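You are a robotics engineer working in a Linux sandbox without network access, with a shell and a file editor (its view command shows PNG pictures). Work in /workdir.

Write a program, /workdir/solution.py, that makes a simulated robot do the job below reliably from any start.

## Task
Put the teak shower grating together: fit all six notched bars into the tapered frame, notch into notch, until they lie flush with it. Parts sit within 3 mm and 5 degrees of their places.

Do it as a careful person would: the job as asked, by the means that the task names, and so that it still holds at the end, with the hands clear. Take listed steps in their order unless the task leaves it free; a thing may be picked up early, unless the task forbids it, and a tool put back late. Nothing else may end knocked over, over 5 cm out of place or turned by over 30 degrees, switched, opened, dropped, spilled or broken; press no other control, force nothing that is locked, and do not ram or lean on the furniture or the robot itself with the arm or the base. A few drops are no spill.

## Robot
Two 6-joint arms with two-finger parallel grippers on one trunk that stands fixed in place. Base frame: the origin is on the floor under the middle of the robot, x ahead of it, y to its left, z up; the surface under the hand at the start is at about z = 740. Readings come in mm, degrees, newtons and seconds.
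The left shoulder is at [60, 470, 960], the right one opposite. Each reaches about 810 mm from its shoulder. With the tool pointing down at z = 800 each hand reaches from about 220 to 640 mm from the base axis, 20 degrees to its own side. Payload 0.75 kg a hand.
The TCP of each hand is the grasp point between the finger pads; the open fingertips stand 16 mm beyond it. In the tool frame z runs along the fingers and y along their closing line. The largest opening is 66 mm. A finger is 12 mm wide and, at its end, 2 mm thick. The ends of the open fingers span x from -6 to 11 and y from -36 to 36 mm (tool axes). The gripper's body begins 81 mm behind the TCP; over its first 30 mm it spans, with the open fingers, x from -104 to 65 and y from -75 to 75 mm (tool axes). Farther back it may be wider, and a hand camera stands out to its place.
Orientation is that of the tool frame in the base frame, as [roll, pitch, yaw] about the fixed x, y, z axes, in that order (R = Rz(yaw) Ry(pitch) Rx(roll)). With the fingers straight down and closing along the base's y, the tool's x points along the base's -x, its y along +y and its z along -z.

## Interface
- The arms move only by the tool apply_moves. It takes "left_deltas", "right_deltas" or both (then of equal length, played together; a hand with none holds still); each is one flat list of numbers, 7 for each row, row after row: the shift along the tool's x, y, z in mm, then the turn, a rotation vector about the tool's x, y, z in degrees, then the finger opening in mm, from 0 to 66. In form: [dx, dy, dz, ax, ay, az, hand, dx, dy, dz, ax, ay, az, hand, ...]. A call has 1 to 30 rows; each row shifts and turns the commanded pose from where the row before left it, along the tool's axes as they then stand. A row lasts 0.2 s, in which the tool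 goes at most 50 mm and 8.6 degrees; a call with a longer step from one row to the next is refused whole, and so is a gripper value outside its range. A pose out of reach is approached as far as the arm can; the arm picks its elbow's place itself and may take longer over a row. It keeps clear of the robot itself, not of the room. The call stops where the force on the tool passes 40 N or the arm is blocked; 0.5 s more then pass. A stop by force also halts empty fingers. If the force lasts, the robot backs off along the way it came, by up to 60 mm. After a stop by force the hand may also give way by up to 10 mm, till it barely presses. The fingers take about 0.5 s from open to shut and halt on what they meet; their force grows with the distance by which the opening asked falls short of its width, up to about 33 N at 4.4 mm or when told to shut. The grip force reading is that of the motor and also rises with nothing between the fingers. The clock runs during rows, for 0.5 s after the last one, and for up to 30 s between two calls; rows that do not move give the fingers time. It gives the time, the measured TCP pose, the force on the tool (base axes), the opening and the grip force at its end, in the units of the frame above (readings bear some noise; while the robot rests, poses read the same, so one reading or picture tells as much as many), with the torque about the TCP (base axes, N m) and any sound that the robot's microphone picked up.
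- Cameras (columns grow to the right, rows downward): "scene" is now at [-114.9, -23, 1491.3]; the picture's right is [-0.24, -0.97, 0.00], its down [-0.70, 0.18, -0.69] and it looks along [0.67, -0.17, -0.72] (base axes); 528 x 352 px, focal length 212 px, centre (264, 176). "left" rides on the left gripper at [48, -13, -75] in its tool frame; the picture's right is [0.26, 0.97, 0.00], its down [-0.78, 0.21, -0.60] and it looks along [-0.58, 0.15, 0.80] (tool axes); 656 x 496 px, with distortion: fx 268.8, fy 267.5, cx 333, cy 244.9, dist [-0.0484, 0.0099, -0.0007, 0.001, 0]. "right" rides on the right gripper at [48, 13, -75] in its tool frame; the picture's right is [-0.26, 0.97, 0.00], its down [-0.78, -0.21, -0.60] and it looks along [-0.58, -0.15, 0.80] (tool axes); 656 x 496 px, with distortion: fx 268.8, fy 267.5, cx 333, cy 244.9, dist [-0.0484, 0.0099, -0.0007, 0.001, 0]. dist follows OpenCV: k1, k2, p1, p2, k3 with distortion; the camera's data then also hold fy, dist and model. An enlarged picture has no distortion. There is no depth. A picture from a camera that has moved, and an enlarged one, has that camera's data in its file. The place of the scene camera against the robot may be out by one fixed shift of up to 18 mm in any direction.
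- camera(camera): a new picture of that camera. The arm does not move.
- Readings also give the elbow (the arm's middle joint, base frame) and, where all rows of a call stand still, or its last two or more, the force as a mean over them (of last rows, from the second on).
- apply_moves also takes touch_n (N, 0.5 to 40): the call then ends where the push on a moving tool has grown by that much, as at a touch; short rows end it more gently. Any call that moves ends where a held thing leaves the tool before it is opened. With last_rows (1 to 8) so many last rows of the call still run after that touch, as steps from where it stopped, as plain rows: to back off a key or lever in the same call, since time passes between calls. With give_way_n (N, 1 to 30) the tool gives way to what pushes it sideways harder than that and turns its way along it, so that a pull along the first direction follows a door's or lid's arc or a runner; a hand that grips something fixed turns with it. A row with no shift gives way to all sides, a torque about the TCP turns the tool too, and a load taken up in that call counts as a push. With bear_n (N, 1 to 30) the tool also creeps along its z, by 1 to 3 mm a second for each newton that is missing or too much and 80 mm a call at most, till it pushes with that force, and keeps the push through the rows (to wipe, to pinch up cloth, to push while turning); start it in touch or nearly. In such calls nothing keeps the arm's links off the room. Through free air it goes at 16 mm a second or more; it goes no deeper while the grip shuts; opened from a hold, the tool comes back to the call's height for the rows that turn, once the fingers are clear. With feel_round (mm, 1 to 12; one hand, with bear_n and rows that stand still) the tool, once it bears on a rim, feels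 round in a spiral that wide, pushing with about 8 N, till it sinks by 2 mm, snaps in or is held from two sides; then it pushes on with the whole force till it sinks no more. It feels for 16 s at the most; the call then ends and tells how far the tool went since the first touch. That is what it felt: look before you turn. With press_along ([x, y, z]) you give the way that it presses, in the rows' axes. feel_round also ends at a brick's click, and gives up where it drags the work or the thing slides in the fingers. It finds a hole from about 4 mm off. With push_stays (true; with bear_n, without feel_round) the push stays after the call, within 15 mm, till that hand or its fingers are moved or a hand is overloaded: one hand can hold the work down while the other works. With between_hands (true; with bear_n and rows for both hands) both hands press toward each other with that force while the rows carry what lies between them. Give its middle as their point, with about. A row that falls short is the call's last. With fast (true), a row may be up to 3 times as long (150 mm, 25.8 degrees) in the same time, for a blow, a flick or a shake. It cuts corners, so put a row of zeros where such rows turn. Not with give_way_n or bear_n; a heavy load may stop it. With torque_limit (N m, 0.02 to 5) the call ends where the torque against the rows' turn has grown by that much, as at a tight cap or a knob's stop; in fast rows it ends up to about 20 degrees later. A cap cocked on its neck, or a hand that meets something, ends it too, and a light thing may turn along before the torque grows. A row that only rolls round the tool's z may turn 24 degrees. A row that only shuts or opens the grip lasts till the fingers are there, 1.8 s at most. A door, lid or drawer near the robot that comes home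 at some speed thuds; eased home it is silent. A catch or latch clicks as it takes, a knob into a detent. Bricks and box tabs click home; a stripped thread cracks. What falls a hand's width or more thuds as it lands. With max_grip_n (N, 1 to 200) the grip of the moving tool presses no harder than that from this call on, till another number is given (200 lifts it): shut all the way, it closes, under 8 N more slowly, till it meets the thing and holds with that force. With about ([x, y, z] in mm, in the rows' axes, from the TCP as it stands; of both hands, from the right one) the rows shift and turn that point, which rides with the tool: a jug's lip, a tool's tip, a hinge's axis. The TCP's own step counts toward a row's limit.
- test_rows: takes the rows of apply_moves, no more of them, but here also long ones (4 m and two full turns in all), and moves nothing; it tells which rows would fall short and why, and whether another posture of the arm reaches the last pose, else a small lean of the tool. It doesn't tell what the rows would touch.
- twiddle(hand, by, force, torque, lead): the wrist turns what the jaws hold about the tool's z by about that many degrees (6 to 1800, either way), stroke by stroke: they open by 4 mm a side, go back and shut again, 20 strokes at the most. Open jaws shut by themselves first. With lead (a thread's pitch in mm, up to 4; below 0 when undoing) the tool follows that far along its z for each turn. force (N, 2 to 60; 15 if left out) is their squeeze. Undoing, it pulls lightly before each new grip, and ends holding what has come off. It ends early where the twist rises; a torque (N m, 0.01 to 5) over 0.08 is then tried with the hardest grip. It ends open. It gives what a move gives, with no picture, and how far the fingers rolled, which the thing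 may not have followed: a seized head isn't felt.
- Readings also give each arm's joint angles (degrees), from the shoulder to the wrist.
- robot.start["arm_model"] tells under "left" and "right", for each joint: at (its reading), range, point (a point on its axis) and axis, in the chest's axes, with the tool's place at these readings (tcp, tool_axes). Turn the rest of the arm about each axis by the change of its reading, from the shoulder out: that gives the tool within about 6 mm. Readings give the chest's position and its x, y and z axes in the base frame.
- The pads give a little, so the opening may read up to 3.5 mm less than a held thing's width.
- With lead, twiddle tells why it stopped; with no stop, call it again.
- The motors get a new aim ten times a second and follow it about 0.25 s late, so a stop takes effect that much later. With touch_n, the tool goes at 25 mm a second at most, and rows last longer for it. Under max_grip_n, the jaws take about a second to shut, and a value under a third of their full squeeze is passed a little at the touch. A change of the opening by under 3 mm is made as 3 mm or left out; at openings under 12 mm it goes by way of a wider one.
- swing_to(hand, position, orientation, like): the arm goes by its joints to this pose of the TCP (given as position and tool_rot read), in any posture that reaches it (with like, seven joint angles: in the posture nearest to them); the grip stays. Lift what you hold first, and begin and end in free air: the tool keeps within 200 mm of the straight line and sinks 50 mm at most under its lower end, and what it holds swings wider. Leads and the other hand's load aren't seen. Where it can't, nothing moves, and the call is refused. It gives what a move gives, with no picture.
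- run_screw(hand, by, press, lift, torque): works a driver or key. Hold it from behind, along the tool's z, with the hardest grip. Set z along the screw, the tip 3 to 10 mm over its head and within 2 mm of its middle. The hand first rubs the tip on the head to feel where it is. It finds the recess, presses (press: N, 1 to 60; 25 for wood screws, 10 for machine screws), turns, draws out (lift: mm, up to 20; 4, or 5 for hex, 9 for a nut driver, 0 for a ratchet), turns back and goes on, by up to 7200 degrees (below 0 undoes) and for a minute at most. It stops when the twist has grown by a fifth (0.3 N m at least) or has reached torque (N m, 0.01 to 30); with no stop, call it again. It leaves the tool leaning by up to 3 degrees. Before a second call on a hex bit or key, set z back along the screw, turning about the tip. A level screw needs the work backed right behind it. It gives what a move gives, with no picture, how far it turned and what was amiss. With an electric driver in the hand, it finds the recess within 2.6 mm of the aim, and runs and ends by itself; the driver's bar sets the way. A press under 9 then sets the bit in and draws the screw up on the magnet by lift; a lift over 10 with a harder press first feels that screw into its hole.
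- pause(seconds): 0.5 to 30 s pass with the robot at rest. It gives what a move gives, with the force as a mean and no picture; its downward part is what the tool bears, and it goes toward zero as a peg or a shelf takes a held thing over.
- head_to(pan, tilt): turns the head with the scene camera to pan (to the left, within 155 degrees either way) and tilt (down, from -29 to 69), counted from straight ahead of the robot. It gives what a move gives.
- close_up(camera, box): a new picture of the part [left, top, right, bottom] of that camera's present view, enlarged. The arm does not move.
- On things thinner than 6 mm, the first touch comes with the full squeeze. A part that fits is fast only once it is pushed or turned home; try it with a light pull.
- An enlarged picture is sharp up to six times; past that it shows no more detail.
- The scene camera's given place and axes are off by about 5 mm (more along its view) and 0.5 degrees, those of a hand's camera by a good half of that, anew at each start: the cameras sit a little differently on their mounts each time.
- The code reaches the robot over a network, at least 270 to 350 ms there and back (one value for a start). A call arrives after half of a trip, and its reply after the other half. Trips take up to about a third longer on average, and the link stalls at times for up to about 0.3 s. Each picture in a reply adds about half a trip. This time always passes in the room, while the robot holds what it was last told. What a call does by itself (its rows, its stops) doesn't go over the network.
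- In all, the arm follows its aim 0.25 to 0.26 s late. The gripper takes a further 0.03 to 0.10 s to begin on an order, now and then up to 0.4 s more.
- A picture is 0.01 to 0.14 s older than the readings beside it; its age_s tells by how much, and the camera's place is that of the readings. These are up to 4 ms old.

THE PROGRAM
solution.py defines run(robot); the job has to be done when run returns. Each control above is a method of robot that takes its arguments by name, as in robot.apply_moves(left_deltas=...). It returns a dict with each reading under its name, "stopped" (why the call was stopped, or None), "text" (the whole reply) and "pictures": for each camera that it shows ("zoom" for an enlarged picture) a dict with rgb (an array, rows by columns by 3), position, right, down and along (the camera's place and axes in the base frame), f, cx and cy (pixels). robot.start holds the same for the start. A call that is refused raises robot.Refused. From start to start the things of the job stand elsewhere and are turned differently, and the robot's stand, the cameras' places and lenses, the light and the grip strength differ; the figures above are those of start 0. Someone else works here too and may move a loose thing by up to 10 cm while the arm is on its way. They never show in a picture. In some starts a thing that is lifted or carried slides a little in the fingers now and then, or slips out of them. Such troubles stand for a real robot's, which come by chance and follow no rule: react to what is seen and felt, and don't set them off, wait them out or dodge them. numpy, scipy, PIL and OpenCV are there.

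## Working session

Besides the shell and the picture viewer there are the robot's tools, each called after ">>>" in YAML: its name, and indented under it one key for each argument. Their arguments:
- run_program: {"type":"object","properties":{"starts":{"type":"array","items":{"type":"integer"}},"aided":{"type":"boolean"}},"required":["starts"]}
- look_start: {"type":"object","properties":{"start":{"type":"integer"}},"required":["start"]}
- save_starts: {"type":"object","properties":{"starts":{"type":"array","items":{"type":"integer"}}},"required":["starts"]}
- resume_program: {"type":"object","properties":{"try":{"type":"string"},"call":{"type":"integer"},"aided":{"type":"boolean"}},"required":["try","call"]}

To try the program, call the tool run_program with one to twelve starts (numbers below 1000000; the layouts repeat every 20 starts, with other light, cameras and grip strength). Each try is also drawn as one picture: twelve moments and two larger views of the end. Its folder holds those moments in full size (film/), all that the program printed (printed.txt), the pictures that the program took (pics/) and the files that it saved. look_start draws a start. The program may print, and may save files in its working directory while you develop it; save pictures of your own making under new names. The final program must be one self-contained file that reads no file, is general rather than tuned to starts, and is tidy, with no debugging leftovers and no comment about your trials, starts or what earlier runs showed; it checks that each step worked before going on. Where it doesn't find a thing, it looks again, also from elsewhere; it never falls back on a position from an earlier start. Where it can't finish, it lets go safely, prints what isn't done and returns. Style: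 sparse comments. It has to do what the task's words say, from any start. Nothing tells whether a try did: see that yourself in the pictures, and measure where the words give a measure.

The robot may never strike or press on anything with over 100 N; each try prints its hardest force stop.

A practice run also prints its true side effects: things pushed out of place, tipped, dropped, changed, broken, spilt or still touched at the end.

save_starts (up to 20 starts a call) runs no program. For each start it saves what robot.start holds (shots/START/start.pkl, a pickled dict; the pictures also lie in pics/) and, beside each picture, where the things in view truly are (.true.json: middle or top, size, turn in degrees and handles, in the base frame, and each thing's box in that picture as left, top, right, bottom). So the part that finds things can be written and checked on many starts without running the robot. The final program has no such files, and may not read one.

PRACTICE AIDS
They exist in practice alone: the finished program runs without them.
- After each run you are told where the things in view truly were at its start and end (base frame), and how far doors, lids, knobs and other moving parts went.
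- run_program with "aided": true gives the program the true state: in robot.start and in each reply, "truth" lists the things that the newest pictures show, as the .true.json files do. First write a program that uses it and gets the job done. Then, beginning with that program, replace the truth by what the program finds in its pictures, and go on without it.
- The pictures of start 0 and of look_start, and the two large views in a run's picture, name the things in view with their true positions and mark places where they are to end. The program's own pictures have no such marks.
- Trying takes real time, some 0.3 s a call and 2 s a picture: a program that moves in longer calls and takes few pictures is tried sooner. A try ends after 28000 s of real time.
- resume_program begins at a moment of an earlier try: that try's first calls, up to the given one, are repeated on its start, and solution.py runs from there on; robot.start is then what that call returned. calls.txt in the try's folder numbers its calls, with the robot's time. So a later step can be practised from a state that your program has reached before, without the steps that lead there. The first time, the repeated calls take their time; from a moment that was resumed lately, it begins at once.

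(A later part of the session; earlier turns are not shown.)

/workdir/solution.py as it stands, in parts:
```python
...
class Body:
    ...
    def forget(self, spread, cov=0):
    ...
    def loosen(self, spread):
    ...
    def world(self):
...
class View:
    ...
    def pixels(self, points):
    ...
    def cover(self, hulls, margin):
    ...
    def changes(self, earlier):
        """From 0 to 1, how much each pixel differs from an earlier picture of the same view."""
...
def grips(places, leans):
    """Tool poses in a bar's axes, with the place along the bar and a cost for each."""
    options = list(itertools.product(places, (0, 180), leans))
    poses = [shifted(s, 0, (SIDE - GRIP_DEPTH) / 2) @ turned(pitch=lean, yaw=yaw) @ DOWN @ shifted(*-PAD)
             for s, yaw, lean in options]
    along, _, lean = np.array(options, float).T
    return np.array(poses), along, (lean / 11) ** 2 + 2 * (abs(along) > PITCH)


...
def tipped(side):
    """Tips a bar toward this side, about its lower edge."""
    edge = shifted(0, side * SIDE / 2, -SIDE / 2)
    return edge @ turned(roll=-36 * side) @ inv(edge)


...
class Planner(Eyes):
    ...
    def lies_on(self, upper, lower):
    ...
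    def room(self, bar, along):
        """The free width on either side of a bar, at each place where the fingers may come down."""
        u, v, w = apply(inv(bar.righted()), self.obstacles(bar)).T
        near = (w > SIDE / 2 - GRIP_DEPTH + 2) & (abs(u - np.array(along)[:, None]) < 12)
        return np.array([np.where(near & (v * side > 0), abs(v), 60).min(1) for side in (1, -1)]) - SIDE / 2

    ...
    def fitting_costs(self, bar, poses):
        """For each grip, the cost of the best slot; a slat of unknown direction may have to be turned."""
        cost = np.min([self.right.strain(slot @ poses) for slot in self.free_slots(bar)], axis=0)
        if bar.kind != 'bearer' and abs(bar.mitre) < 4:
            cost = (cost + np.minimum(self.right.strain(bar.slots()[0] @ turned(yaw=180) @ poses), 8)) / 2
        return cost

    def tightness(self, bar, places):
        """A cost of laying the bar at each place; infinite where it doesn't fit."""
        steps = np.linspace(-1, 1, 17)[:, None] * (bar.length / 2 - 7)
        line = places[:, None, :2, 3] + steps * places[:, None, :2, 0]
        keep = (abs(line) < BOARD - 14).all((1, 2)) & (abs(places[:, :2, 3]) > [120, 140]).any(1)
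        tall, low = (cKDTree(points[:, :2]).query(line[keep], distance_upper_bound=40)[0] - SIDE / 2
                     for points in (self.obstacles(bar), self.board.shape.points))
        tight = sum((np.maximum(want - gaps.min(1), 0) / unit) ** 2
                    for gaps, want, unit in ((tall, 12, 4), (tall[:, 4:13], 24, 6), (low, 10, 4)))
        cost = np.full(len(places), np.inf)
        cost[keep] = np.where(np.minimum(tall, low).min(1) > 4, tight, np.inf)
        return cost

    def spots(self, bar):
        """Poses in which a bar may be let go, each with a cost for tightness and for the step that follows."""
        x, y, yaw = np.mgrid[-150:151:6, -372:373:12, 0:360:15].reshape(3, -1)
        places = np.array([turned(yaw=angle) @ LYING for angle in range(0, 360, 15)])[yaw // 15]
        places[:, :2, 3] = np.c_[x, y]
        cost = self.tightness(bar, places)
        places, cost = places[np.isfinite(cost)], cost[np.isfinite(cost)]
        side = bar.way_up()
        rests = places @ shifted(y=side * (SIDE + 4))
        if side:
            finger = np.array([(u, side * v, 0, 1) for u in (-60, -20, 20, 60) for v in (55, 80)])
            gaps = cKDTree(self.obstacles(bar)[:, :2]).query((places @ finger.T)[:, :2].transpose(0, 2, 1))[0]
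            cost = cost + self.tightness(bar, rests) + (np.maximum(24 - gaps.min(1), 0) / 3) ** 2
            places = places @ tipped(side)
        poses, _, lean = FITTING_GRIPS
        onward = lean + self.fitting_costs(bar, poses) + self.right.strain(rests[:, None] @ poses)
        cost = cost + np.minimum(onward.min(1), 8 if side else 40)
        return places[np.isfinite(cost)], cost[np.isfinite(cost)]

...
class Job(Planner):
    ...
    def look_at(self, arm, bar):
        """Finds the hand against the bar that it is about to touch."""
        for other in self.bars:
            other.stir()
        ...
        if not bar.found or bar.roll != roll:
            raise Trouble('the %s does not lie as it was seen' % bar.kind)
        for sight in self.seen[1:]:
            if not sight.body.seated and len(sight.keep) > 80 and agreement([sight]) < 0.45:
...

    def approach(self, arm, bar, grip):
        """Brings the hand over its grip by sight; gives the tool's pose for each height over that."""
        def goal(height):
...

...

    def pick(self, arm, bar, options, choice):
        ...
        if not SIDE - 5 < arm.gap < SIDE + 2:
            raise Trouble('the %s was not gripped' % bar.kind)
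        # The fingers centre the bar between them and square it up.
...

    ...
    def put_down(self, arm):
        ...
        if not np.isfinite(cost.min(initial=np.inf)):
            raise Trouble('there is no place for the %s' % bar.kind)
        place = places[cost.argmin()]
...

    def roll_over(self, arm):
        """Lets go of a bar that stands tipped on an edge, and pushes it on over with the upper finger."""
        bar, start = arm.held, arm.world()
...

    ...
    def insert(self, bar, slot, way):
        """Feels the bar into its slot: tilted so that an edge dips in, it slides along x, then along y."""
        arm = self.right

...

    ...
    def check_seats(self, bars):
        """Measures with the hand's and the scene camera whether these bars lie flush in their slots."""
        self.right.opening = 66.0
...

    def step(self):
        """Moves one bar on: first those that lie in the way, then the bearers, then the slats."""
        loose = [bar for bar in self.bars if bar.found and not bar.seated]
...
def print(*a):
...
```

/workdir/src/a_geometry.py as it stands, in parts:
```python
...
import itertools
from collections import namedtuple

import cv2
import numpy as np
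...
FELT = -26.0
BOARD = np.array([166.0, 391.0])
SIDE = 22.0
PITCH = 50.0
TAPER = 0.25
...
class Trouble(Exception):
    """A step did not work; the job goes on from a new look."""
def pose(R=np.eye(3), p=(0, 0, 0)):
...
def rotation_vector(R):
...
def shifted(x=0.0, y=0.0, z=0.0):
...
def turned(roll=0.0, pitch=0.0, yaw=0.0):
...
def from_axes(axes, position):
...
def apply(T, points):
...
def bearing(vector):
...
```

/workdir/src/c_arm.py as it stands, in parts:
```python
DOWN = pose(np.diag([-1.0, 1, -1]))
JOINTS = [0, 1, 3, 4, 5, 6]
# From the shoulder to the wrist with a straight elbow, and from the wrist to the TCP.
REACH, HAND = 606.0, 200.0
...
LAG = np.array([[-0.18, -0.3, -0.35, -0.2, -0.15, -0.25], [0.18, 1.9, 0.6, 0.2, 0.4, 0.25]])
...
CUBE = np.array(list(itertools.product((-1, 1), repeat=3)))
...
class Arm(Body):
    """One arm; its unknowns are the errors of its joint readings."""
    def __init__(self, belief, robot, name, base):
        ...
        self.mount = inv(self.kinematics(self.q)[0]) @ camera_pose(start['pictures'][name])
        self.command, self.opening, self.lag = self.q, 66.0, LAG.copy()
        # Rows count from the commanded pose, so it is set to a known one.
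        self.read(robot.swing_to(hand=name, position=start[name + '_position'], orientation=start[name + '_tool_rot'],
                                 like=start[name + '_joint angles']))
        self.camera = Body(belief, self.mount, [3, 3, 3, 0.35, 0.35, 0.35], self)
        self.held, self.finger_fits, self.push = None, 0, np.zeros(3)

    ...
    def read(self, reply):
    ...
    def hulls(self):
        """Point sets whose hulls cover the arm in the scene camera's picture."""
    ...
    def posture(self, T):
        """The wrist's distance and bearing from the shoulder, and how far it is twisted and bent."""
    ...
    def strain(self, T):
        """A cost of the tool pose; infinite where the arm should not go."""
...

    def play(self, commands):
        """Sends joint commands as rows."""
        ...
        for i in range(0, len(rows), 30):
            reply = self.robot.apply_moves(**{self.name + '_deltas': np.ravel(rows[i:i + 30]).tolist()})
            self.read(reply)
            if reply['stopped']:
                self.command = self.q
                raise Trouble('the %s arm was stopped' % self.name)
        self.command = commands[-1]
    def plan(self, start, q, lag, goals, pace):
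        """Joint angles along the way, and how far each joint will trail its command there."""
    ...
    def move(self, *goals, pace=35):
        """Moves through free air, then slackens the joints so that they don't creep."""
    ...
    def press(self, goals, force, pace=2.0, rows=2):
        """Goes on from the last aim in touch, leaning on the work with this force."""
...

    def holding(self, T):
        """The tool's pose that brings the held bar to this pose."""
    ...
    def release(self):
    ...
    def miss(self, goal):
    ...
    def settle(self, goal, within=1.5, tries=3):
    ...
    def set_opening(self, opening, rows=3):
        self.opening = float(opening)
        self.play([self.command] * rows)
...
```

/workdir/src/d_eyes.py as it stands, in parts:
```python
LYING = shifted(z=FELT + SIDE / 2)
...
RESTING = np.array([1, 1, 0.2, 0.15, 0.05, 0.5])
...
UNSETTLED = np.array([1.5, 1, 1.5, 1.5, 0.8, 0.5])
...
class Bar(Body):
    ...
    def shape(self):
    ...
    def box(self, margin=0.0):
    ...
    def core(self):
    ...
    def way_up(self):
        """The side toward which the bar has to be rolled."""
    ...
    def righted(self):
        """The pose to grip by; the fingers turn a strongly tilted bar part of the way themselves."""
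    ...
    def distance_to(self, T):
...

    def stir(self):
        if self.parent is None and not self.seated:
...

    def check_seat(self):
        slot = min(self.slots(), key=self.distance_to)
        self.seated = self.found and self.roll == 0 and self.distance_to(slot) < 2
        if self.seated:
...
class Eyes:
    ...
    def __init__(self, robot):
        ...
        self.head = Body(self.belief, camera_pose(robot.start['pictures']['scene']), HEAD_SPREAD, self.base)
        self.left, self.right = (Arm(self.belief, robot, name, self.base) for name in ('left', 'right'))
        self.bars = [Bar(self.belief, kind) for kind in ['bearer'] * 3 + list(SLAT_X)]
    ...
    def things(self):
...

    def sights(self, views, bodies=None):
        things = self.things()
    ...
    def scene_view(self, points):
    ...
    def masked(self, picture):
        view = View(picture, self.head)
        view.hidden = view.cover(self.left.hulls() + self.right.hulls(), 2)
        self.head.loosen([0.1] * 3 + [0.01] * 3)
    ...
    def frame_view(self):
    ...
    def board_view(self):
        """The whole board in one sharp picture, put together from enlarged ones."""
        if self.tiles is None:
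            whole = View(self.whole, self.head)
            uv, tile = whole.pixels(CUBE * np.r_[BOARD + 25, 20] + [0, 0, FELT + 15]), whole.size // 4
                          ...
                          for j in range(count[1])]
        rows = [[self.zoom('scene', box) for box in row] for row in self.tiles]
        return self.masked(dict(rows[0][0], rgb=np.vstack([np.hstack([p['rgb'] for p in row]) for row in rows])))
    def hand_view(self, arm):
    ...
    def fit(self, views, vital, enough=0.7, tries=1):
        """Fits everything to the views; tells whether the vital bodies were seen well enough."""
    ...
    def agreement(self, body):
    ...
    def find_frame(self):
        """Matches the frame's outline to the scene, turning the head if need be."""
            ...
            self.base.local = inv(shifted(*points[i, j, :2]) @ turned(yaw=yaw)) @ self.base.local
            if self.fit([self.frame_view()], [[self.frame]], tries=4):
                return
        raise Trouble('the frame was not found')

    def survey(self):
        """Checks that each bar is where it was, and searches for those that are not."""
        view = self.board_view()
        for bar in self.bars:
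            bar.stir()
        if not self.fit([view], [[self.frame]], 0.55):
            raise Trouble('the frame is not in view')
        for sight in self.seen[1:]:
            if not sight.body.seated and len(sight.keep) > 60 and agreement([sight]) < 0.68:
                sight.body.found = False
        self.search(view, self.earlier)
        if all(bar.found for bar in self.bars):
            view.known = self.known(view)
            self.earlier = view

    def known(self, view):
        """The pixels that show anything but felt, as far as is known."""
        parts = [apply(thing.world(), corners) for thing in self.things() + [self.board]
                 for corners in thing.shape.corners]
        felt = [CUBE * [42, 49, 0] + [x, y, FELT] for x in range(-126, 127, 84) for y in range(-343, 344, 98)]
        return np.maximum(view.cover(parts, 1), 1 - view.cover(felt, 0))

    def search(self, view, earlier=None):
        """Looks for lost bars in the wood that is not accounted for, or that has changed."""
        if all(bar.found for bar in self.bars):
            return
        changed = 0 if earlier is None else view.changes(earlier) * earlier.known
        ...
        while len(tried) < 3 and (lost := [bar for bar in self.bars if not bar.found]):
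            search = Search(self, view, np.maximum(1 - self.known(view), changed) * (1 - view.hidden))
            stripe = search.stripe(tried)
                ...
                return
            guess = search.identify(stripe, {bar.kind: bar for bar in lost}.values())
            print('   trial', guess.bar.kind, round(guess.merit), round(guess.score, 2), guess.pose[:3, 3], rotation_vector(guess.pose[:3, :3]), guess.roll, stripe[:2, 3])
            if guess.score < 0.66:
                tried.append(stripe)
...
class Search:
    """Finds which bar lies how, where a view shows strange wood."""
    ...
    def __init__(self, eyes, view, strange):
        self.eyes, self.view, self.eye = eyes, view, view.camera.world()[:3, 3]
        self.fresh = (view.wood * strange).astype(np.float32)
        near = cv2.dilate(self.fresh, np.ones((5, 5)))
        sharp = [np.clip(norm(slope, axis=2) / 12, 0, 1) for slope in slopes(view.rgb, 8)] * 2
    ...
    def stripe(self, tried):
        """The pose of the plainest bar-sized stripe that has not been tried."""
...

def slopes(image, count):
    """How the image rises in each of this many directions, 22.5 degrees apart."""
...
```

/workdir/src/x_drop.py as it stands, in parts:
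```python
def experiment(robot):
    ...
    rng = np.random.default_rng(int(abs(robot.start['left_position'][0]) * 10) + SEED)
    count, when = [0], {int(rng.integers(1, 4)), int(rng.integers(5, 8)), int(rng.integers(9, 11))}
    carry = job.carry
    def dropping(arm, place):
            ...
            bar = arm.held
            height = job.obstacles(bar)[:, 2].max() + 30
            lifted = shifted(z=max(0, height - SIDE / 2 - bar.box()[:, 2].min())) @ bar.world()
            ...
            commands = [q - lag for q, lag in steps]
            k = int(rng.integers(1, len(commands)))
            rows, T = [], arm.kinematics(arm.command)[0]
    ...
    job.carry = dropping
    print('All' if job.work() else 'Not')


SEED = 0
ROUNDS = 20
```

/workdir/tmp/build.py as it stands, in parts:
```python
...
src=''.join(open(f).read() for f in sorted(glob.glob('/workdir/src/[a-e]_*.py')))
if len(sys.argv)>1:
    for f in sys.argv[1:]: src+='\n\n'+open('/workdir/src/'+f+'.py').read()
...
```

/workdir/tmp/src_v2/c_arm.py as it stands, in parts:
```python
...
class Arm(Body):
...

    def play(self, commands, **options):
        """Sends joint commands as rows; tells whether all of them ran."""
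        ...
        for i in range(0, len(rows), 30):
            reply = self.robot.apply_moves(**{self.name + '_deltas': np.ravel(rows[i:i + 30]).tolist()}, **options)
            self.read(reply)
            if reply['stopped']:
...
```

```bash
cd /workdir && cp -r src tmp/src_v4 && cat > src/e_job.py <<'EOF'


GRIP_DEPTH = 13.5
# The middle of the pads' hold, in tool axes.
PAD = np.array([3.5, 0, 14.4 - GRIP_DEPTH / 2])
IN_HAND = np.array([1.5, 0.7, 1.5, 0.7, 1.0, 0.7])
Grips = namedtuple('Grips', 'poses along cost')
Plan = namedtuple('Plan', 'cost arm bar grip')


def grips(places, leans):
    """Tool poses in a bar's axes, with the place along the bar and a cost for each."""
    options = list(itertools.product(places, (0, 180), leans))
    poses = [shifted(s, 0, (SIDE - GRIP_DEPTH) / 2) @ turned(pitch=lean, yaw=yaw) @ DOWN @ shifted(*-PAD)
             for s, yaw, lean in options]
    along, _, lean = np.array(options, float).T
    return Grips(np.array(poses), along, (lean / 11) ** 2 + 2 * (abs(along) > PITCH))


FITTING = grips((25, -25), (0, -7, 7, -14, 14))
MOVING = grips((25, -25, 72, -72), (0, -10, 10, -20, 20, -32))


def tipped(side):
    """Tips a bar toward this side, about its lower edge."""
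    edge = shifted(0, side * SIDE / 2, -SIDE / 2)
    return edge @ turned(roll=-36 * side) @ inv(edge)


def above(T, height):
    return shifted(z=max(0, height - T[2, 3])) @ T


def cheapest(plans):
    return min(plans, key=lambda plan: plan.cost, default=Plan(np.inf, None, None, None))


class Planner(Eyes):
    """Chooses arms, grips, slots and places by their costs."""

    def fitter(self):
        return min(self.arms, key=lambda arm: arm.posture(DOWN)[0])

    def obstacles(self, bar):
        return np.concatenate([apply(thing.world(), thing.shape.points) for thing in self.things() if thing is not bar])

    def room(self, bar, along):
        """The free width on either side of a bar, at each place where the fingers may come down."""
        u, v, w = apply(inv(bar.righted()), self.obstacles(bar)).T
        near = (w > SIDE / 2 - GRIP_DEPTH + 2) & (abs(u - np.array(along)[:, None]) < 12)
        return np.array([np.where(near & (v * side > 0), abs(v), 60).min(1) for side in (1, -1)]) - SIDE / 2

    def reach_costs(self, arm, bar, options):
        """The cost of each grip; after a failure, chance makes another one the best."""
        chance = self.random.uniform(0.3, 1, len(options.cost)) * min(2 * bar.failures, 6)
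        return options.cost + chance + arm.strain(bar.righted() @ options.poses)

    def pick_costs(self, arm, bar, options):
        room = self.room(bar, options.along).min(0)
        return self.reach_costs(arm, bar, options) + (np.maximum(22 - room, 0) / 7) ** 2 + 100 * (room < 5)

    def free_slots(self, bar):
        taken = [other.world()[:3, 3] for other in self.bars if other.seated and other.kind == bar.kind]
        return [slot for slot in bar.slots() if all(norm(middle - slot[:3, 3]) > 15 for middle in taken)]

    def fitting_costs(self, bar):
        """For each grip, the cost of the best slot; a slat of unknown direction may have to be turned."""
        arm = self.fitter()
        cost = np.min([arm.strain(slot @ FITTING.poses) for slot in self.free_slots(bar)], axis=0)
        if bar.kind != 'bearer' and abs(bar.mitre) < 4:
            cost = (cost + np.minimum(arm.strain(bar.slots()[0] @ turned(yaw=180) @ FITTING.poses), 8)) / 2
        return cost

    def tightness(self, bar, places):
        """A cost of laying the bar at each place; infinite where it doesn't fit."""
        steps = np.linspace(-1, 1, 17)[:, None] * (bar.length / 2 - 7)
        line = places[:, None, :2, 3] + steps * places[:, None, :2, 0]
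        keep = (abs(line) < BOARD - 14).all((1, 2)) & (abs(places[:, :2, 3]) > [120, 140]).any(1)
        tall, low = (cKDTree(points[:, :2]).query(line[keep], distance_upper_bound=40)[0] - SIDE / 2
                     for points in (self.obstacles(bar), self.board.shape.points))
        tight = sum((np.maximum(want - gaps.min(1), 0) / unit) ** 2
                    for gaps, want, unit in ((tall, 12, 4), (tall[:, 4:13], 24, 6), (low, 11, 4)))
        cost = np.full(len(places), np.inf)
        cost[keep] = np.where(np.minimum(tall, low).min(1) > 4, tight, np.inf)
        return cost

    def spots(self, bar):
        """Poses in which a bar may be let go, each with a cost for tightness and for the step that follows."""
        x, y, yaw = np.mgrid[-150:151:6, -372:373:12, 0:360:15].reshape(3, -1)
        places = np.array([turned(yaw=angle) @ LYING for angle in range(0, 360, 15)])[yaw // 15]
        places[:, :2, 3] = np.c_[x, y]
        near_edge = np.maximum(-places[:, :3, 3] @ self.base.world()[:3, 0] - 120, 0) / 20
        cost = self.tightness(bar, places) + near_edge
        places, cost = places[np.isfinite(cost)], cost[np.isfinite(cost)]
        side = bar.way_up()
        rests = places @ shifted(y=side * (SIDE + 4))
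        if side:
            finger = np.array([(u, side * v, 0, 1) for u in (-60, -20, 20, 60) for v in (55, 80)])
            gaps = cKDTree(self.obstacles(bar)[:, :2]).query((places @ finger.T)[:, :2].transpose(0, 2, 1))[0]
            cost = cost + self.tightness(bar, rests) + (np.maximum(24 - gaps.min(1), 0) / 3) ** 2
            places = places @ tipped(side)
        onward = FITTING.cost + self.fitting_costs(bar) + self.fitter().strain(rests[:, None] @ FITTING.poses)
        cost = cost + np.minimum(onward.min(1), 8 if side else 40)
        return places[np.isfinite(cost)], cost[np.isfinite(cost)]

    def fitting_plan(self, bar):
        cost = self.pick_costs(self.fitter(), bar, FITTING) + self.fitting_costs(bar)
        return Plan(cost.min(), self.fitter(), bar, cost.argmin())

    def moving_plan(self, bar):
        places, cost = self.spots(bar)
        costs = {arm: (cost[:, None] + arm.strain(places[:, None] @ MOVING.poses)).min(0, initial=np.inf) +
                 self.pick_costs(arm, bar, MOVING) for arm in self.arms}
        return cheapest(Plan(cost.min(), arm, bar, cost.argmin()) for arm, cost in costs.items())

    def dragging_plan(self, bar):
        free = self.room(bar, range(-100, 101, 20)).min(1).max()
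        costs = {arm: self.reach_costs(arm, bar, MOVING) + 100 * (free < 12) for arm in self.arms}
        return cheapest(Plan(cost.min(), arm, bar, cost.argmin()) for arm, cost in costs.items())


class Job(Planner):
    """The steps of the job, each checked before the next."""

    def hold_over(self, arm, point, back=0.0):
        """Holds the open hand over a point, or this much nearer to the robot."""
        self.make_way(arm)
        arm.opening = OPEN
        arm.move(above(arm.world(), 70), pose(self.base.world()[:3, :3], point) @ shifted(x=-back) @ DOWN, pace=45)

    def park(self, arm):
        goal = self.base.world() @ shifted(300, np.sign(arm.pivots[0, 1]) * 620, 960) @ DOWN
        if arm.miss(goal) > 60:
            arm.move(above(arm.world(), 70), goal, pace=45)

    def make_way(self, arm):
        self.park(self.arms[arm is self.arms[0]])

    def look_around(self):
        """Searches for lost bars with the hands' cameras."""
        for y in (-260, 0, 260):
            if self.lost():
                point = self.random.uniform([-20, y - 30, 140], [20, y + 30, 190])
                arm = min(self.arms, key=lambda arm: arm.posture(shifted(*point) @ DOWN)[0])
                self.hold_over(arm, point, 110)
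                view = self.hand_view(arm)
                if self.fit([view], [self.things()], 0.6, tries=3):
                    self.search(view)

    def look_at(self, arm, bar):
        """Finds the hand against the bar that it is about to touch."""
        self.stir()
        roll, bar.found = bar.roll, self.fit([self.hand_view(arm)], [self.things(), [bar]], 0.62, tries=4)
        if not bar.found or bar.roll != roll:
            raise Trouble('the %s does not lie as it was seen' % bar.kind)
        if self.drop_unseen(0.45):
            raise Trouble('a bar has been moved')

    def look_in_hand(self, arm):
        bar = arm.held
        views = [self.hand_view(arm), self.scene_view(bar.box(35))]
        self.stir()
        others = [thing for thing in self.things() if thing is not bar]
        for looseness in (0.7, 4):
            bar.loosen(IN_HAND * looseness)
            if self.fit(views, [others, [bar]], 0.68, tries=3):
                return True
        return False

    def approach(self, arm, bar, grip):
        """Brings the hand over its grip by sight; gives the tool's pose for each height over that."""
        def goal(height):
            return bar.righted() @ shifted(z=height) @ grip

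        self.make_way(arm)
        arm.move(above(arm.world(), 70), goal(90 if arm.finger_fits == 0 else 65), pace=45)
        self.look_at(arm, bar)
        arm.move(goal(26), pace=20)
        self.look_at(arm, bar)
        return goal

    def pick(self, arm, bar, options, grip):
        room = self.room(bar, [options.along[grip]])[:, 0]
        play = np.clip(np.maximum(room / 2 - 1.2, room - 9), 1.5, 10)
        arm.opening = SIDE + play.sum()
        goal = self.approach(arm, bar, shifted(y=(play[0] - play[1]) / 2) @ options.poses[grip])
        arm.move(goal(18), pace=5)
        arm.settle(goal(18), max(0.8, play.min() / 2))
        arm.move(goal(0), pace=6)
        arm.settle(goal(0), 1.8, 2)
        arm.set_opening(0, 5)
        if not arm.grips():
            raise Trouble('the %s was not gripped' % bar.kind)
        # The fingers centre the bar between them and square it up.
        T = inv(arm.world()) @ bar.world()
        ahead, side = T[:3, 0] * [1, 0, 1], np.array([0, np.sign(T[1, 1]), 0])
        bar.local = from_axes([ahead, side, np.cross(ahead, side)], T[:3, 3] * [1, 0, 1])
        bar.parent, arm.held = arm, bar
        bar.forget(IN_HAND)

    def carry(self, arm, place):
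        """Carries the held bar over a place; tells whether it is then seen in the hand."""
        bar = arm.held
        height = self.obstacles(bar)[:, 2].max() + 30
        lifted = shifted(z=max(0, height - SIDE / 2 - bar.box()[:, 2].min())) @ bar.world()
        arm.move(arm.holding(lifted), arm.holding(above(place, height)), pace=28)
        if not arm.grips():
            raise Trouble('the %s has slipped out of the hand' % bar.kind)
        return self.look_in_hand(arm)

    def let_go(self, arm):
        if arm.held is not None:
            arm.release().forget(UNSETTLED)
        arm.set_opening(max(31, arm.gap + 6), 4)
        arm.move(arm.world() @ shifted(z=-25), pace=10)

    def put_down(self, arm):
        """Lays the held bar on the felt, a quarter turn nearer to upright if it is not."""
        bar = arm.held
        places, cost = self.spots(bar)
        cost = cost + arm.strain(arm.holding(places)) + self.random.uniform(0, bar.failures, len(cost))
        if not np.isfinite(cost.min(initial=np.inf)):
            raise Trouble('there is no place for the %s' % bar.kind)
        place, roll = places[cost.argmin()], bar.roll
        seen = self.carry(arm, place)
        if bar.roll != roll:
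            raise Trouble('the %s has another face up than it seemed' % bar.kind)
        arm.move(arm.holding(shifted(z=30) @ place), pace=10)
        arm.settle(arm.holding(shifted(z=28) @ place), 3)
        arm.move(arm.holding(shifted(z=4) @ place), pace=8)
        arm.press([arm.holding(place)], [0, 0, -3])
        if bar.way_up():
            self.roll_over(arm)
        else:
            self.let_go(arm)
            bar.local, bar.found = shifted(*bar.local[:2, 3]) @ turned(yaw=bearing(bar.local[:3, 0])) @ LYING, seen
            bar.forget(RESTING * [2, 2, 1, 1, 1, 2])

    def roll_over(self, arm):
        """Lets go of a bar that stands tipped on an edge, and pushes it on over with the upper finger."""
        bar, start = arm.release(), arm.world()
        ahead = np.cross([0, 0, bar.way_up()], bar.world()[:3, 0])
        print('   tipped', bar.world()[:3, 3], bar.box()[:, 2].min(), arm.force, self.robot.n)  # dev
        bar.found = False
        arm.set_opening(29, 4)
        arm.move(*[shifted(*ahead * far + [0, 0, up]) @ start for far, up in ((6, 4), (22, 6), (28, 20))], pace=1.8)

    def move_bar(self, arm, bar, grip):
        self.pick(arm, bar, MOVING, grip)
        self.put_down(arm)

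    def drag_bar(self, arm, bar, grip):
        """Drags a bar away from what it lies against, with the shut fingertips on its top."""
        left, right = self.room(bar, range(-100, 101, 20)).min(1)
        side = 1 if left > right else -1
        arm.opening = 40.0
        goal = self.approach(arm, bar, shifted(0, -4 * side, GRIP_DEPTH + 1.5) @ MOVING.poses[grip])
        arm.set_opening(0)
        arm.move(goal(4), pace=6)
        arm.settle(goal(3), 1.5)
        arm.press([goal(0)], [0, 0, -3], 1)
        away = np.cross([0, 0, side], bar.world()[:3, 0]) * min(max(left, right) / 2 + 3, 20)
        arm.press([shifted(*away) @ goal(0)], [0, 0, -5], 1.5)
        bar.found = False
        arm.move(shifted(z=15) @ arm.world(), pace=5)

    def fit_bar(self, arm, bar, grip):
        self.pick(arm, bar, FITTING, grip)
        for way in (1, -1, 1):
            slots = self.free_slots(bar)
            tools = arm.holding(np.array(slots))
            cost = arm.strain(tools) - tools[:, :3, 0] @ arm.world()[:3, 0] / 4
            slot = slots[cost.argmin()]
            if np.isinf(cost.min()) or not self.carry(arm, slot):
                break
            along, _, height = apply(inv(bar.local), PAD)
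            print('   in hand', round(along, 1), round(height, 1), round(bar.mitre), bar.roll)  # dev
            # The fingers have to come down between the bearers, and no deeper than the felt allows.
            if bar.roll or height < -3 or (bar.kind != 'bearer' and abs(abs(along) - PITCH / 2) > 5):
                break
            if any(np.allclose(slot, other) for other in bar.slots()) and self.insert(arm, slot, way):
                self.let_go(arm)
                self.check_seats([bar])
                return
        bar.failures += 1
        self.put_down(arm)

    def insert(self, arm, slot, way):
        """Feels the bar into its slot: tilted so that an edge dips in, it slides along x, then along y."""
        bar = arm.held

        def at(x, y, z, roll=0.0, pitch=0.0):
            place = shifted(*slot[:3, 3] + [x * way, y * way, z]) @ turned(roll * way, pitch * way)
            return arm.holding(place @ pose(slot[:3, :3]))

        def slide(goals, force, pace):
            arm.press(goals, np.multiply(force, [way, way, 1]), pace)
            print('   slide', bar.world()[:3, 3] - slot[:3, 3], rotation_vector(bar.world()[:3, :3] @ slot[:3, :3].T), arm.force)  # dev
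            return bar.world()[2, 3] - slot[2, 3]

        roll, pitch, top = (-3, 2, 19) if bar.kind == 'bearer' else (0, 3, 22.3)
        arm.move(at(-4.5, -4.5, 31, roll, pitch), pace=8)
        arm.settle(at(-4.5, -4.5, 30, roll, pitch), 2)
        slide([at(-4.5, -4.5, top, roll, pitch)], (0, 0, -4), 3)
        slide([at(1.5, -4.5, top, roll, pitch)], (4, 0, -5), 1.2)
        if slide([at(1, -4.5, 11, roll)], (2, 0, -5), 2.5) > 15:
            slide([at(x, -4.5, 11, roll) for x in (-1.5, 1)], (0, 0, -3), 1)
        slide([at(0, 2.5, 11, roll)], (0, 4, -5), 1)
        if slide([at(0, 0.5, 0)], (0, 1, -6), 2.5) > 2:
            slide([at(x, y, 0) for x, y in ((0, -2), (-2, 0), (0, 2), (2, 0), (0, 0))], (0, 0, -3), 1)
        home = slide([], (0, 0, -11), 1) < 3
        slide([] if home else [arm.world()], (0, 0, -1), 3)
        self.base.loosen([0.7, 0.7, 0, 0, 0, 0.05])
        seen = self.look_in_hand(arm)
        print('   seen', seen, bar.world()[:3, 3] - slot[:3, 3], round(self.agreement(bar), 2), round(bar.distance_to(slot), 1))  # dev
        return bar.distance_to(slot) < 5 if seen else home

    def check_seats(self, bars):
        """Measures with the hand's and the scene camera whether these bars lie flush in their slots."""
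        arm = self.fitter()
        for point in ((0, 0, 80), (-40, 20, 70)):
            self.hold_over(arm, point)
            for bar in bars:
                bar.seated = False
                bar.forget(UNSETTLED)
            if self.fit([self.hand_view(arm), self.frame_view()], [[self.frame]], 0.6, tries=3):
                for bar in bars:
                    print('   seat', bar.kind, round(self.agreement(bar), 2), round(min(map(bar.distance_to, bar.slots())), 1), bar.roll, round(bar.mitre))  # dev
                    if self.agreement(bar) > 0.6:
                        bar.check_seat()
            bars = [bar for bar in bars if not bar.seated]
            if not bars:
                return

    def step(self):
        """Moves one bar on: first those that lie in the way, then the bearers, then the slats."""
        bearers_in = all(bar.seated for bar in self.bars if bar.kind == 'bearer')
        for bar in self.bars:
            bar.seated &= bearers_in or bar.kind == 'bearer'
        loose = [bar for bar in self.bars if bar.found and not bar.seated]
        due = [bar for bar in loose if (bar.kind != 'bearer') == bearers_in]
        free = [bar for bar in loose if not any(other.lies_on(bar) for other in loose)]
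        in_way = [bar for bar in free if bar.over_frame() or any(bar.lies_on(other) for other in loose)]
        bars = in_way or [bar for bar in due if bar in free]
        fitting = [bar for bar in bars if bar in due and bar.roll == 0 and
                   not any(other.over_frame() for other in loose if other is not bar)]
        for action, planner, choices, limit in ((self.fit_bar, self.fitting_plan, fitting, 14),
                                                (self.move_bar, self.moving_plan, bars, 100),
                                                (self.drag_bar, self.dragging_plan, bars, 100),
                                                (self.move_bar, self.moving_plan, bars, np.inf)):
            cost, arm, bar, grip = cheapest(map(planner, choices))
            if cost < limit:
                print('do', action.__name__, arm.name, bar.kind, bar.world()[:3, 3], rotation_vector(bar.world()[:3, :3]), bar.roll, round(cost, 1), grip, self.robot.n)  # dev
                try:
                    action(arm, bar, grip)
                except Trouble:
                    bar.failures += 1
                    raise
                return True
        return False

    def clear(self):
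        """Lays down what a hand holds, and takes both hands away."""
        for arm in self.arms:
            for _ in range(3):
                if arm.held is not None and arm.grips():
                    arm.held.failures += 1
                    self.attempt(self.put_down, arm)
            if arm.held is not None:
                arm.held.found = False
                if arm.grips():
                    self.attempt(arm.sink)
            if arm.opening == 0:
                self.let_go(arm)
            self.park(arm)

    def attempt(self, action, *arguments):
        try:
            return action(*arguments)
        except (Trouble, self.robot.Refused) as trouble:
            print('A step failed:', trouble)
            print('Again:', trouble, self.robot.n)  # dev

    def missing(self):
        return [bar.kind for bar in self.bars if not bar.seated]

    def advance(self):
        """One look and one step; gives False if there is nothing that can be done."""
        self.clear()
        self.survey()
        self.look_around()
        print('survey', [(b.kind[:3], b.found and b.world()[:3, 3].round().astype(int).tolist(), b.roll, round(float(b.mitre))) for b in self.bars if not b.seated])  # dev
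        if self.missing():
            return self.step()
        self.check_seats(self.bars)
        self.finished = not self.missing()

    def work(self):
        self.finished, idle = False, 0
        for _ in range(45):
            idle = idle + 1 if self.attempt(self.advance) is False else 0
            if self.finished or idle == 3:
                break
        self.attempt(self.clear)


def run(robot):
    job = Job(robot)
    job.work()
    if job.finished:
        print('All six bars lie flush in the frame.')
    else:
        print('Not done:', ', '.join(job.missing()) or 'the last check')
EOF
python3 - <<'EOF'
def cut(s,a,b,new=''):
    i=s.index(a); j=s.index(b,i) if b else len(s)
    return s[:i]+new+s[j:]
s=open('src/c_arm.py').read()
s=s.replace("JOINTS = [0, 1, 3, 4, 5, 6]\n","OPEN = 66.0\nJOINTS = [0, 1, 3, 4, 5, 6]\n").replace("self.q, 66.0, LAG.copy()","self.q, OPEN, LAG.copy()")
s=cut(s,"        self.read(robot.swing_to","        self.camera = ",'''        with suppress(robot.Refused):
            self.read(robot.swing_to(hand=name, position=start[name + '_position'],
                                     orientation=start[name + '_tool_rot'], like=start[name + '_joint angles']))
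''')
s=s.replace("def play(self, commands):","def play(self, commands, **options):").replace(".tolist()})\n            self.read(reply)",".tolist()}, **options)\n            self.read(reply)")
s=s.replace("raise Trouble('the %s arm was stopped' % self.name)","raise Trouble(reply['stopped'])")
s=s.replace('''    def holding(self, T):''','''    def sink(self):
        """Lowers the hand till it touches."""
        steps = self.plan(self.world(), self.q, self.lag.mean(0), [shifted(z=-90) @ self.world()], 4)
        self.play([q - lag for q, lag in steps], touch_n=18)

    def grips(self):
        return SIDE - 5 < self.gap < SIDE + 2

    def holding(self, T):''')
s=s.replace("self.opening = float(opening)","self.opening = min(float(opening), OPEN)")
s=s.replace("self.held, self.finger_fits, self.push = None, 0, np.zeros(3)","self.held, self.finger_fits, self.push, self.aim, self.shape = None, 0, np.zeros(3), None, None")
open('src/c_arm.py','w').write(s)

s=open('src/a_geometry.py').read()
s=s.replace("from collections import namedtuple\n","from collections import namedtuple\nfrom contextlib import suppress\n")
open('src/a_geometry.py','w').write(s)

s=open('src/d_eyes.py').read()
s=cut(s,"    def stir(self):","    def check_seat(",'''    def lies_on(self, other):
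        u, v, w = apply(inv(other.world()), self.core()).T
        return self is not other and ((abs(u) < other.length / 2 + 8) & (abs(v) < 19) & (w > 8)).any() and \\
            self.world()[2, 3] > other.world()[2, 3]

    def over_frame(self):
        x, y, _ = self.core().T
        return ((abs(x) < 120) & (abs(y) < 133 - TAPER * x)).any()

''')
s=s.replace("self.seated = self.found and self.roll == 0 and self.distance_to(slot) < 2","self.seated = bool(self.roll == 0 and self.distance_to(slot) < 2)")
s=s.replace("self.left, self.right = (Arm(self.belief, robot, name, self.base) for name in ('left', 'right'))","self.arms = [Arm(self.belief, robot, name, self.base) for name in ('left', 'right')]")
s=s.replace("view.cover(self.left.hulls() + self.right.hulls(), 2)","view.cover([hull for arm in self.arms for hull in arm.hulls()], 2)")
s=s.replace('''    def sights(self, views''','''    def lost(self):
        return [bar for bar in self.bars if not bar.found]

    def stir(self):
        for bar in self.bars:
            if bar.parent is None and not bar.seated:
                bar.loosen([0.8, 0.8, 0, 0, 0, 0.4])

    def sights(self, views''')
s=cut(s,"    def survey(self):","    def known(self",'''    def survey(self):
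        """Checks that each bar is where it was, and searches for those that are not."""
        for _ in range(2):
            if self.tiles is None:
                self.find_frame()
            view = self.board_view()
            self.stir()
            if self.fit([view], [[self.frame]], 0.55, tries=2):
                break
            self.tiles = self.earlier = None
        else:
            raise Trouble('the frame is not in view')
        self.drop_unseen(0.68)
        self.search(view, self.earlier)
        if not self.lost():
            self.earlier = view, self.known(view)

    def drop_unseen(self, enough):
        """Counts the loose bars as lost that the last fit should have seen and didn't."""
        unseen = [sight.body for sight in self.seen if sight.body is not self.frame and not sight.body.seated and
                  len(sight.keep) > 80 and agreement([sight]) < enough]
        for bar in unseen:
            bar.found = False
        return unseen

''')
s=cut(s,"        if all(bar.found for bar in self.bars):\n            return\n        changed","            search = Search(",'''        changed = view.changes(earlier[0]) * earlier[1] if earlier and self.lost() else 0
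        tried = []
        while len(tried) < 3 and self.lost():
''')
s=s.replace("{bar.kind: bar for bar in lost}","{bar.kind: bar for bar in self.lost()}")
s=s.replace("guess.roll, stripe[:2, 3])\n","guess.roll, stripe[:2, 3])  # dev\n")
s=cut(s,"        if self.tiles is None:\n            whole = View","        rows = [[")
s=s.replace('''            if self.fit([self.frame_view()], [[self.frame]], tries=4):
                return
        raise Trouble('the frame was not found')
''','''            if self.fit([self.frame_view()], [[self.frame]], tries=4):
                self.tiles = tiles(view, CUBE * np.r_[BOARD + 25, 20] + [0, 0, FELT + 15])
                return
        raise Trouble('the frame was not found')
''')
s=s.replace('''def slopes(image''','''def tiles(view, points):
    """Rows of boxes, each a quarter of the view wide and high, that cover these points."""
    uv, size = view.pixels(points), view.size // 4
    count = np.minimum(np.ceil(np.ptp(uv, axis=0) / size), 4).astype(int)
    low = np.clip((uv.min(0) + uv.max(0) - count * size) // 2, 0, view.size - count * size).astype(int)
    return [[np.r_[low + size * (i, j), low + size * (i + 1, j + 1)].tolist() for i in range(count[0])]
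            for j in range(count[1])]


def slopes(image''')
s=s.replace('''        self.fresh = (view.wood * strange).astype(np.float32)
''','''        self.fresh = np.pad((view.wood * strange)[1:-1, 1:-1], 1).astype(np.float32)
''')
open('src/d_eyes.py','w').write(s)
s=open('tmp/build.py').read()
s=s.replace("if len(sys.argv)>1:","if len(sys.argv)==1:\n    src=''.join(l for l in src.splitlines(True) if not l.rstrip().endswith('# dev'))\nelse:")
open('tmp/build.py','w').write(s)
s=open('src/x_drop.py').read()
s=s.replace("    print('All' if job.work() else 'Not')","    job.work(); print('All' if job.finished else 'Not', job.missing())").replace("SEED = 0\nROUNDS = 20","SEED = 1")
s=s.replace("count, when = [0], {int(rng.integers(1, 4)), int(rng.integers(5, 8)), int(rng.integers(9, 11))}","count, when = [0], {int(rng.integers(1, 3)), int(rng.integers(4, 6)), int(rng.integers(7, 10)), int(rng.integers(11, 14))}")
s=s.replace("k = int(rng.integers(1, len(commands)))","k = int(rng.integers(2, max(3, len(commands) * 0.8)))").replace(".max() + 30",".max() + rng.uniform(30, 55)")
open('src/x_drop.py','w').write(s)
EOF
cat > tmp/sum.sh <<'EOF'
for d in /workdir/runs/$1_*; do echo "== ${d##*/}"; grep -E '^(Again|do|   tipped|   seen|   seat|Traceback)' $d/trace.txt | grep -v 'Again: dropped' | awk '/^do/{printf "%s%s-%s%s@%s\n", substr($2,1,1),substr($3,1,1),substr($4,1,3),($(NF-3)>0?"r"$(NF-3):""),$NF; next} /seen True/{if ($NF<2.5) next} /seat/{if ($(NF-2)<1.4 && $(NF-3)>0.72) next} /DROP/{print "DROP"; next} /left the tool/{print "SLIP"; next} /tipped/{next} {print}' | sed 's/Again: //; s/does not lie as it was seen/not as seen/' | cut -c1-90 | tr '\n' '|' ; echo; done
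EOF
python3 tmp/build.py dev x_drop; python3 -m pyflakes solution.py 2>&1 | head
```

```text
python3.13: No module named pyflakes
```

>>> run_program:
  starts: [14,15,16,17,18,19]

```text
start 14: the program ran to its end; ended at 809 s after 509 calls; force stops 0; side effects: none; picture: runs/018_start14/film.png
truly, at the start (base frame, mm): notched teak bearer middle [445.0, 235.0, 763.0], turned -90.0 degrees; notched teak bearer middle [455.0, -380.0, 763.0], turned -90.0 degrees; notched teak bearer middle [465.0, 115.0, 763.0], turned -90.0 degrees; long teak cross slat middle [455.0, -440.0, 763.0], turned 0.0 degrees; medium teak cross slat middle [455.0, 175.0, 763.0], turned 180.0 degrees; short teak cross slat middle [455.0, -320.0, 763.0], turned -180.0 degrees; teak grating frame middle [455.0, -100.0, 765.0], turned -90.0 degrees; grating work board middle [455.0, -100.0, 750.0], turned -90.0 degrees
truly, at the end (base frame, mm): notched teak bearer middle [454.0, -51.0, 767.0], turned 90.0 degrees; notched teak bearer middle [454.0, -151.0, 767.0], turned -90.0 degrees; notched teak bearer middle [454.0, -101.0, 767.0], turned 90.0 degrees; long teak cross slat middle [404.0, -101.0, 767.0], turned -90.0 degrees; medium teak cross slat middle [454.0, -102.0, 767.0], turned -90.0 degrees; short teak cross slat middle [504.0, -101.0, 767.0], turned -90.0 degrees
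All []
calls 509 cpu 50

start 15: the program ran to its end; ended at 1197 s after 827 calls; force stops 0; side effects: none; picture: runs/018_start15/film.png
truly, at the start (base frame, mm): notched teak bearer middle [395.0, 185.0, 763.0], turned -90.0 degrees; notched teak bearer middle [405.0, -430.0, 763.0], turned -90.0 degrees; notched teak bearer middle [415.0, 65.0, 763.0], turned -90.0 degrees; long teak cross slat middle [405.0, -490.0, 763.0], turned 0.0 degrees; medium teak cross slat middle [405.0, 125.0, 763.0], turned 180.0 degrees; short teak cross slat middle [405.0, -370.0, 763.0], turned -180.0 degrees; teak grating frame middle [405.0, -150.0, 765.0], turned -90.0 degrees; grating work board middle [405.0, -150.0, 750.0], turned -90.0 degrees
truly, at the end (base frame, mm): notched teak bearer middle [404.0, -100.0, 767.0], turned 90.0 degrees; notched teak bearer middle [404.0, -200.0, 767.0], turned -90.0 degrees; notched teak bearer middle [404.0, -150.0, 767.0], turned -90.0 degrees; long teak cross slat middle [354.0, -150.0, 767.0], turned -90.0 degrees; medium teak cross slat middle [404.0, -150.0, 767.0], turned -90.0 degrees; short teak cross slat middle [454.0, -150.0, 767.0], turned -90.0 degrees
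All []
calls 827 cpu 73

start 16: the program ran to its end; ended at 1050 s after 711 calls; force stops 0; side effects: none; picture: runs/018_start16/film.png
truly, at the start (base frame, mm): notched teak bearer middle [395.0, 185.0, 763.0], turned -90.0 degrees; notched teak bearer middle [405.0, -430.0, 763.0], turned -90.0 degrees; notched teak bearer middle [415.0, 65.0, 763.0], turned -90.0 degrees; long teak cross slat middle [405.0, -490.0, 763.0], turned 0.0 degrees; medium teak cross slat middle [384.0, 111.0, 763.0], turned 178.0 degrees; short teak cross slat middle [405.0, -370.0, 763.0], turned 180.0 degrees; teak grating frame middle [405.0, -150.0, 765.0], turned -90.0 degrees; grating work board middle [405.0, -150.0, 750.0], turned -90.0 degrees
truly, at the end (base frame, mm): notched teak bearer middle [404.0, -149.0, 767.0], turned 90.0 degrees; notched teak bearer middle [404.0, -199.0, 767.0], turned -90.0 degrees; notched teak bearer middle [404.0, -99.0, 767.0], turned -90.0 degrees; long teak cross slat middle [354.0, -149.0, 767.0], turned -90.0 degrees; medium teak cross slat middle [404.0, -149.0, 767.0], turned -90.0 degrees; short teak cross slat middle [454.0, -149.0, 767.0], turned -90.0 degrees
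All []
calls 711 cpu 65

start 17: the program ran to its end; ended at 720 s after 476 calls; force stops 0; side effects: none; picture: runs/018_start17/film.png
truly, at the start (base frame, mm): notched teak bearer middle [411.0, 204.0, 763.0], turned -88.0 degrees; notched teak bearer middle [520.0, -528.0, 763.0], turned -89.0 degrees; notched teak bearer middle [465.0, 65.0, 763.0], turned -90.0 degrees; long teak cross slat middle [455.0, -490.0, 763.0], turned 0.0 degrees; medium teak cross slat middle [455.0, 125.0, 763.0], turned 180.0 degrees; short teak cross slat middle [455.0, -370.0, 763.0], turned 180.0 degrees; teak grating frame middle [455.0, -150.0, 765.0], turned -90.0 degrees; grating work board middle [455.0, -150.0, 750.0], turned -90.0 degrees
truly, at the end (base frame, mm): notched teak bearer middle [454.0, -149.0, 767.0], turned 90.0 degrees; notched teak bearer middle [454.0, -199.0, 767.0], turned -90.0 degrees; notched teak bearer middle [454.0, -99.0, 767.0], turned 90.0 degrees; long teak cross slat middle [404.0, -149.0, 767.0], turned -90.0 degrees; medium teak cross slat middle [454.0, -150.0, 767.0], turned -90.0 degrees; short teak cross slat middle [504.0, -149.0, 767.0], turned -90.0 degrees
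All []
calls 476 cpu 56

start 18: the program ran to its end; ended at 1615 s after 845 calls; force stops 1, the hardest at 40 N; side effects: none; picture: runs/018_start18/film.png
truly, at the start (base frame, mm): notched teak bearer middle [445.0, 185.0, 763.0], turned -90.0 degrees; notched teak bearer middle [455.0, -430.0, 763.0], turned -90.0 degrees; notched teak bearer middle [465.0, 65.0, 763.0], turned -90.0 degrees; long teak cross slat middle [455.0, -490.0, 763.0], turned 0.0 degrees; medium teak cross slat middle [455.0, 125.0, 763.0], turned 180.0 degrees; short teak cross slat middle [455.0, -370.0, 763.0], turned -180.0 degrees; teak grating frame middle [455.0, -150.0, 765.0], turned -90.0 degrees; grating work board middle [455.0, -150.0, 750.0], turned -90.0 degrees
truly, at the end (base frame, mm): notched teak bearer middle [454.0, -149.0, 767.0], turned -90.0 degrees; notched teak bearer middle [454.0, -99.0, 767.0], turned 90.0 degrees; notched teak bearer middle [454.0, -199.0, 767.0], turned 90.0 degrees; long teak cross slat middle [404.0, -149.0, 767.0], turned -90.0 degrees; medium teak cross slat middle [454.0, -150.0, 767.0], turned -90.0 degrees; short teak cross slat middle [504.0, -149.0, 767.0], turned -90.0 degrees
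All []
calls 845 cpu 339

start 19: the program ran to its end; ended at 712 s after 473 calls; force stops 0; side effects: none; picture: runs/018_start19/film.png
truly, at the start (base frame, mm): notched teak bearer middle [408.0, 142.0, 763.0], turned -95.0 degrees; notched teak bearer middle [455.0, -480.0, 763.0], turned -90.0 degrees; notched teak bearer middle [465.0, 15.0, 763.0], turned -90.0 degrees; long teak cross slat middle [455.0, -540.0, 763.0], turned 0.0 degrees; medium teak cross slat middle [455.0, 75.0, 763.0], turned 180.0 degrees; short teak cross slat middle [455.0, -420.0, 763.0], turned 180.0 degrees; teak grating frame middle [455.0, -200.0, 765.0], turned -90.0 degrees; grating work board middle [455.0, -200.0, 750.0], turned -90.0 degrees
truly, at the end (base frame, mm): notched teak bearer middle [454.0, -199.0, 767.0], turned 90.0 degrees; notched teak bearer middle [454.0, -249.0, 767.0], turned -90.0 degrees; notched teak bearer middle [454.0, -149.0, 767.0], turned -90.0 degrees; long teak cross slat middle [404.0, -199.0, 767.0], turned -90.0 degrees; medium teak cross slat middle [454.0, -199.0, 767.0], turned -90.0 degrees; short teak cross slat middle [504.0, -199.0, 767.0], turned -90.0 degrees
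All []
calls 473 cpu 45
```

```bash
cd /workdir; bash tmp/sum.sh 018
```

```text
== 018_start14
fr-bea@12|ml-bea@53|DROP|ml-bea@77|fr-bea@106|DROP|ml-bear3@132|ml-bea@167|fr-bea@196|ml-bea@235|fr-bea@264|DROP|fr-bea@288|fr-lon@329|fr-sho@368|ml-med@409|DROP|ml-med@431|fr-med@460|
== 018_start15
fr-bea@14|DROP|fr-bea@42|the bearer not as seen 48|fr-bea@56|ml-bea@101|SLIP|ml-bea@128|fr-bea@169|DROP|ml-bea@193|fr-bea@226|DROP|fr-bea@254|ml-bear3@311|ml-bear1@346|ml-bear1@379|ml-bea@410|DROP|ml-bea@436|fr-bea@469|fr-sho@520|fr-lon@571|fr-lon@612|ml-med@659|SLIP|ml-med@686|fr-med@721|fr-med@773|
== 018_start16
fr-bea@12|DROP|fr-bea@36|SLIP|fr-bea@57|ml-bea@102|fr-bea@135|DROP|ml-bea@161|fr-bea@194|ml-bear3@237|DROP|ml-bear3@259|SLIP|ml-bear3@280|ml-bear1@315|SLIP|ml-bear1@336|DROP|ml-bear1@362|ml-bear1@397|ml-bea@432|fr-bea@465|fr-sho@510|fr-lon@557|ml-med@606|SLIP|ml-med@629|fr-med@666|
== 018_start17
fr-bea@12|the bearer not as seen 15|fr-bea@21|the bearer not as seen 24|fr-bea@30|the bearer not as seen 36|fr-bea@42|DROP|fr-bea@64|the bearer not as seen 67|fr-bea@73|ml-bea@112|fr-bea@141|ml-bea@184|DROP|ml-bea@210|fr-bea@243|DROP|fr-bea@269|fr-sho@312|fr-lon@355|ml-med@396|fr-med@425|
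== 018_start18
fr-bea@12|DROP|ml-bea@47|the bearer not as seen 50|ml-bea@67|fr-bea@107|ml-bea@163|SLIP|ml-bea@199|DROP|ml-bear1@242|a bar has been moved 245|mr-bear1@262|stopped in row 13 (right hand): the force on the tool passed its limit at 40 N (the readin|DROP|mr-bear3@298|ml-bea@337|fr-bea@374|mr-bear1@423|DROP|mr-bear2@451|ml-bear1@484|ml-bea@521|fr-bea@550|fr-sho@599|SLIP|fr-lon@620|mr-shor1@666|mr-shor1@697|fr-sho@726|ml-med@771|SLIP|fr-med@798|
== 018_start19
fr-bea@12|ml-bea@51|DROP|ml-bea@77|fr-bea@108|ml-bea@153|DROP|fr-bea@177|fr-sho@224|fr-lon@271|ml-med@314|DROP|ml-med@336|fr-med@365|DROP|mr-medr3@391|fr-med@424|
```

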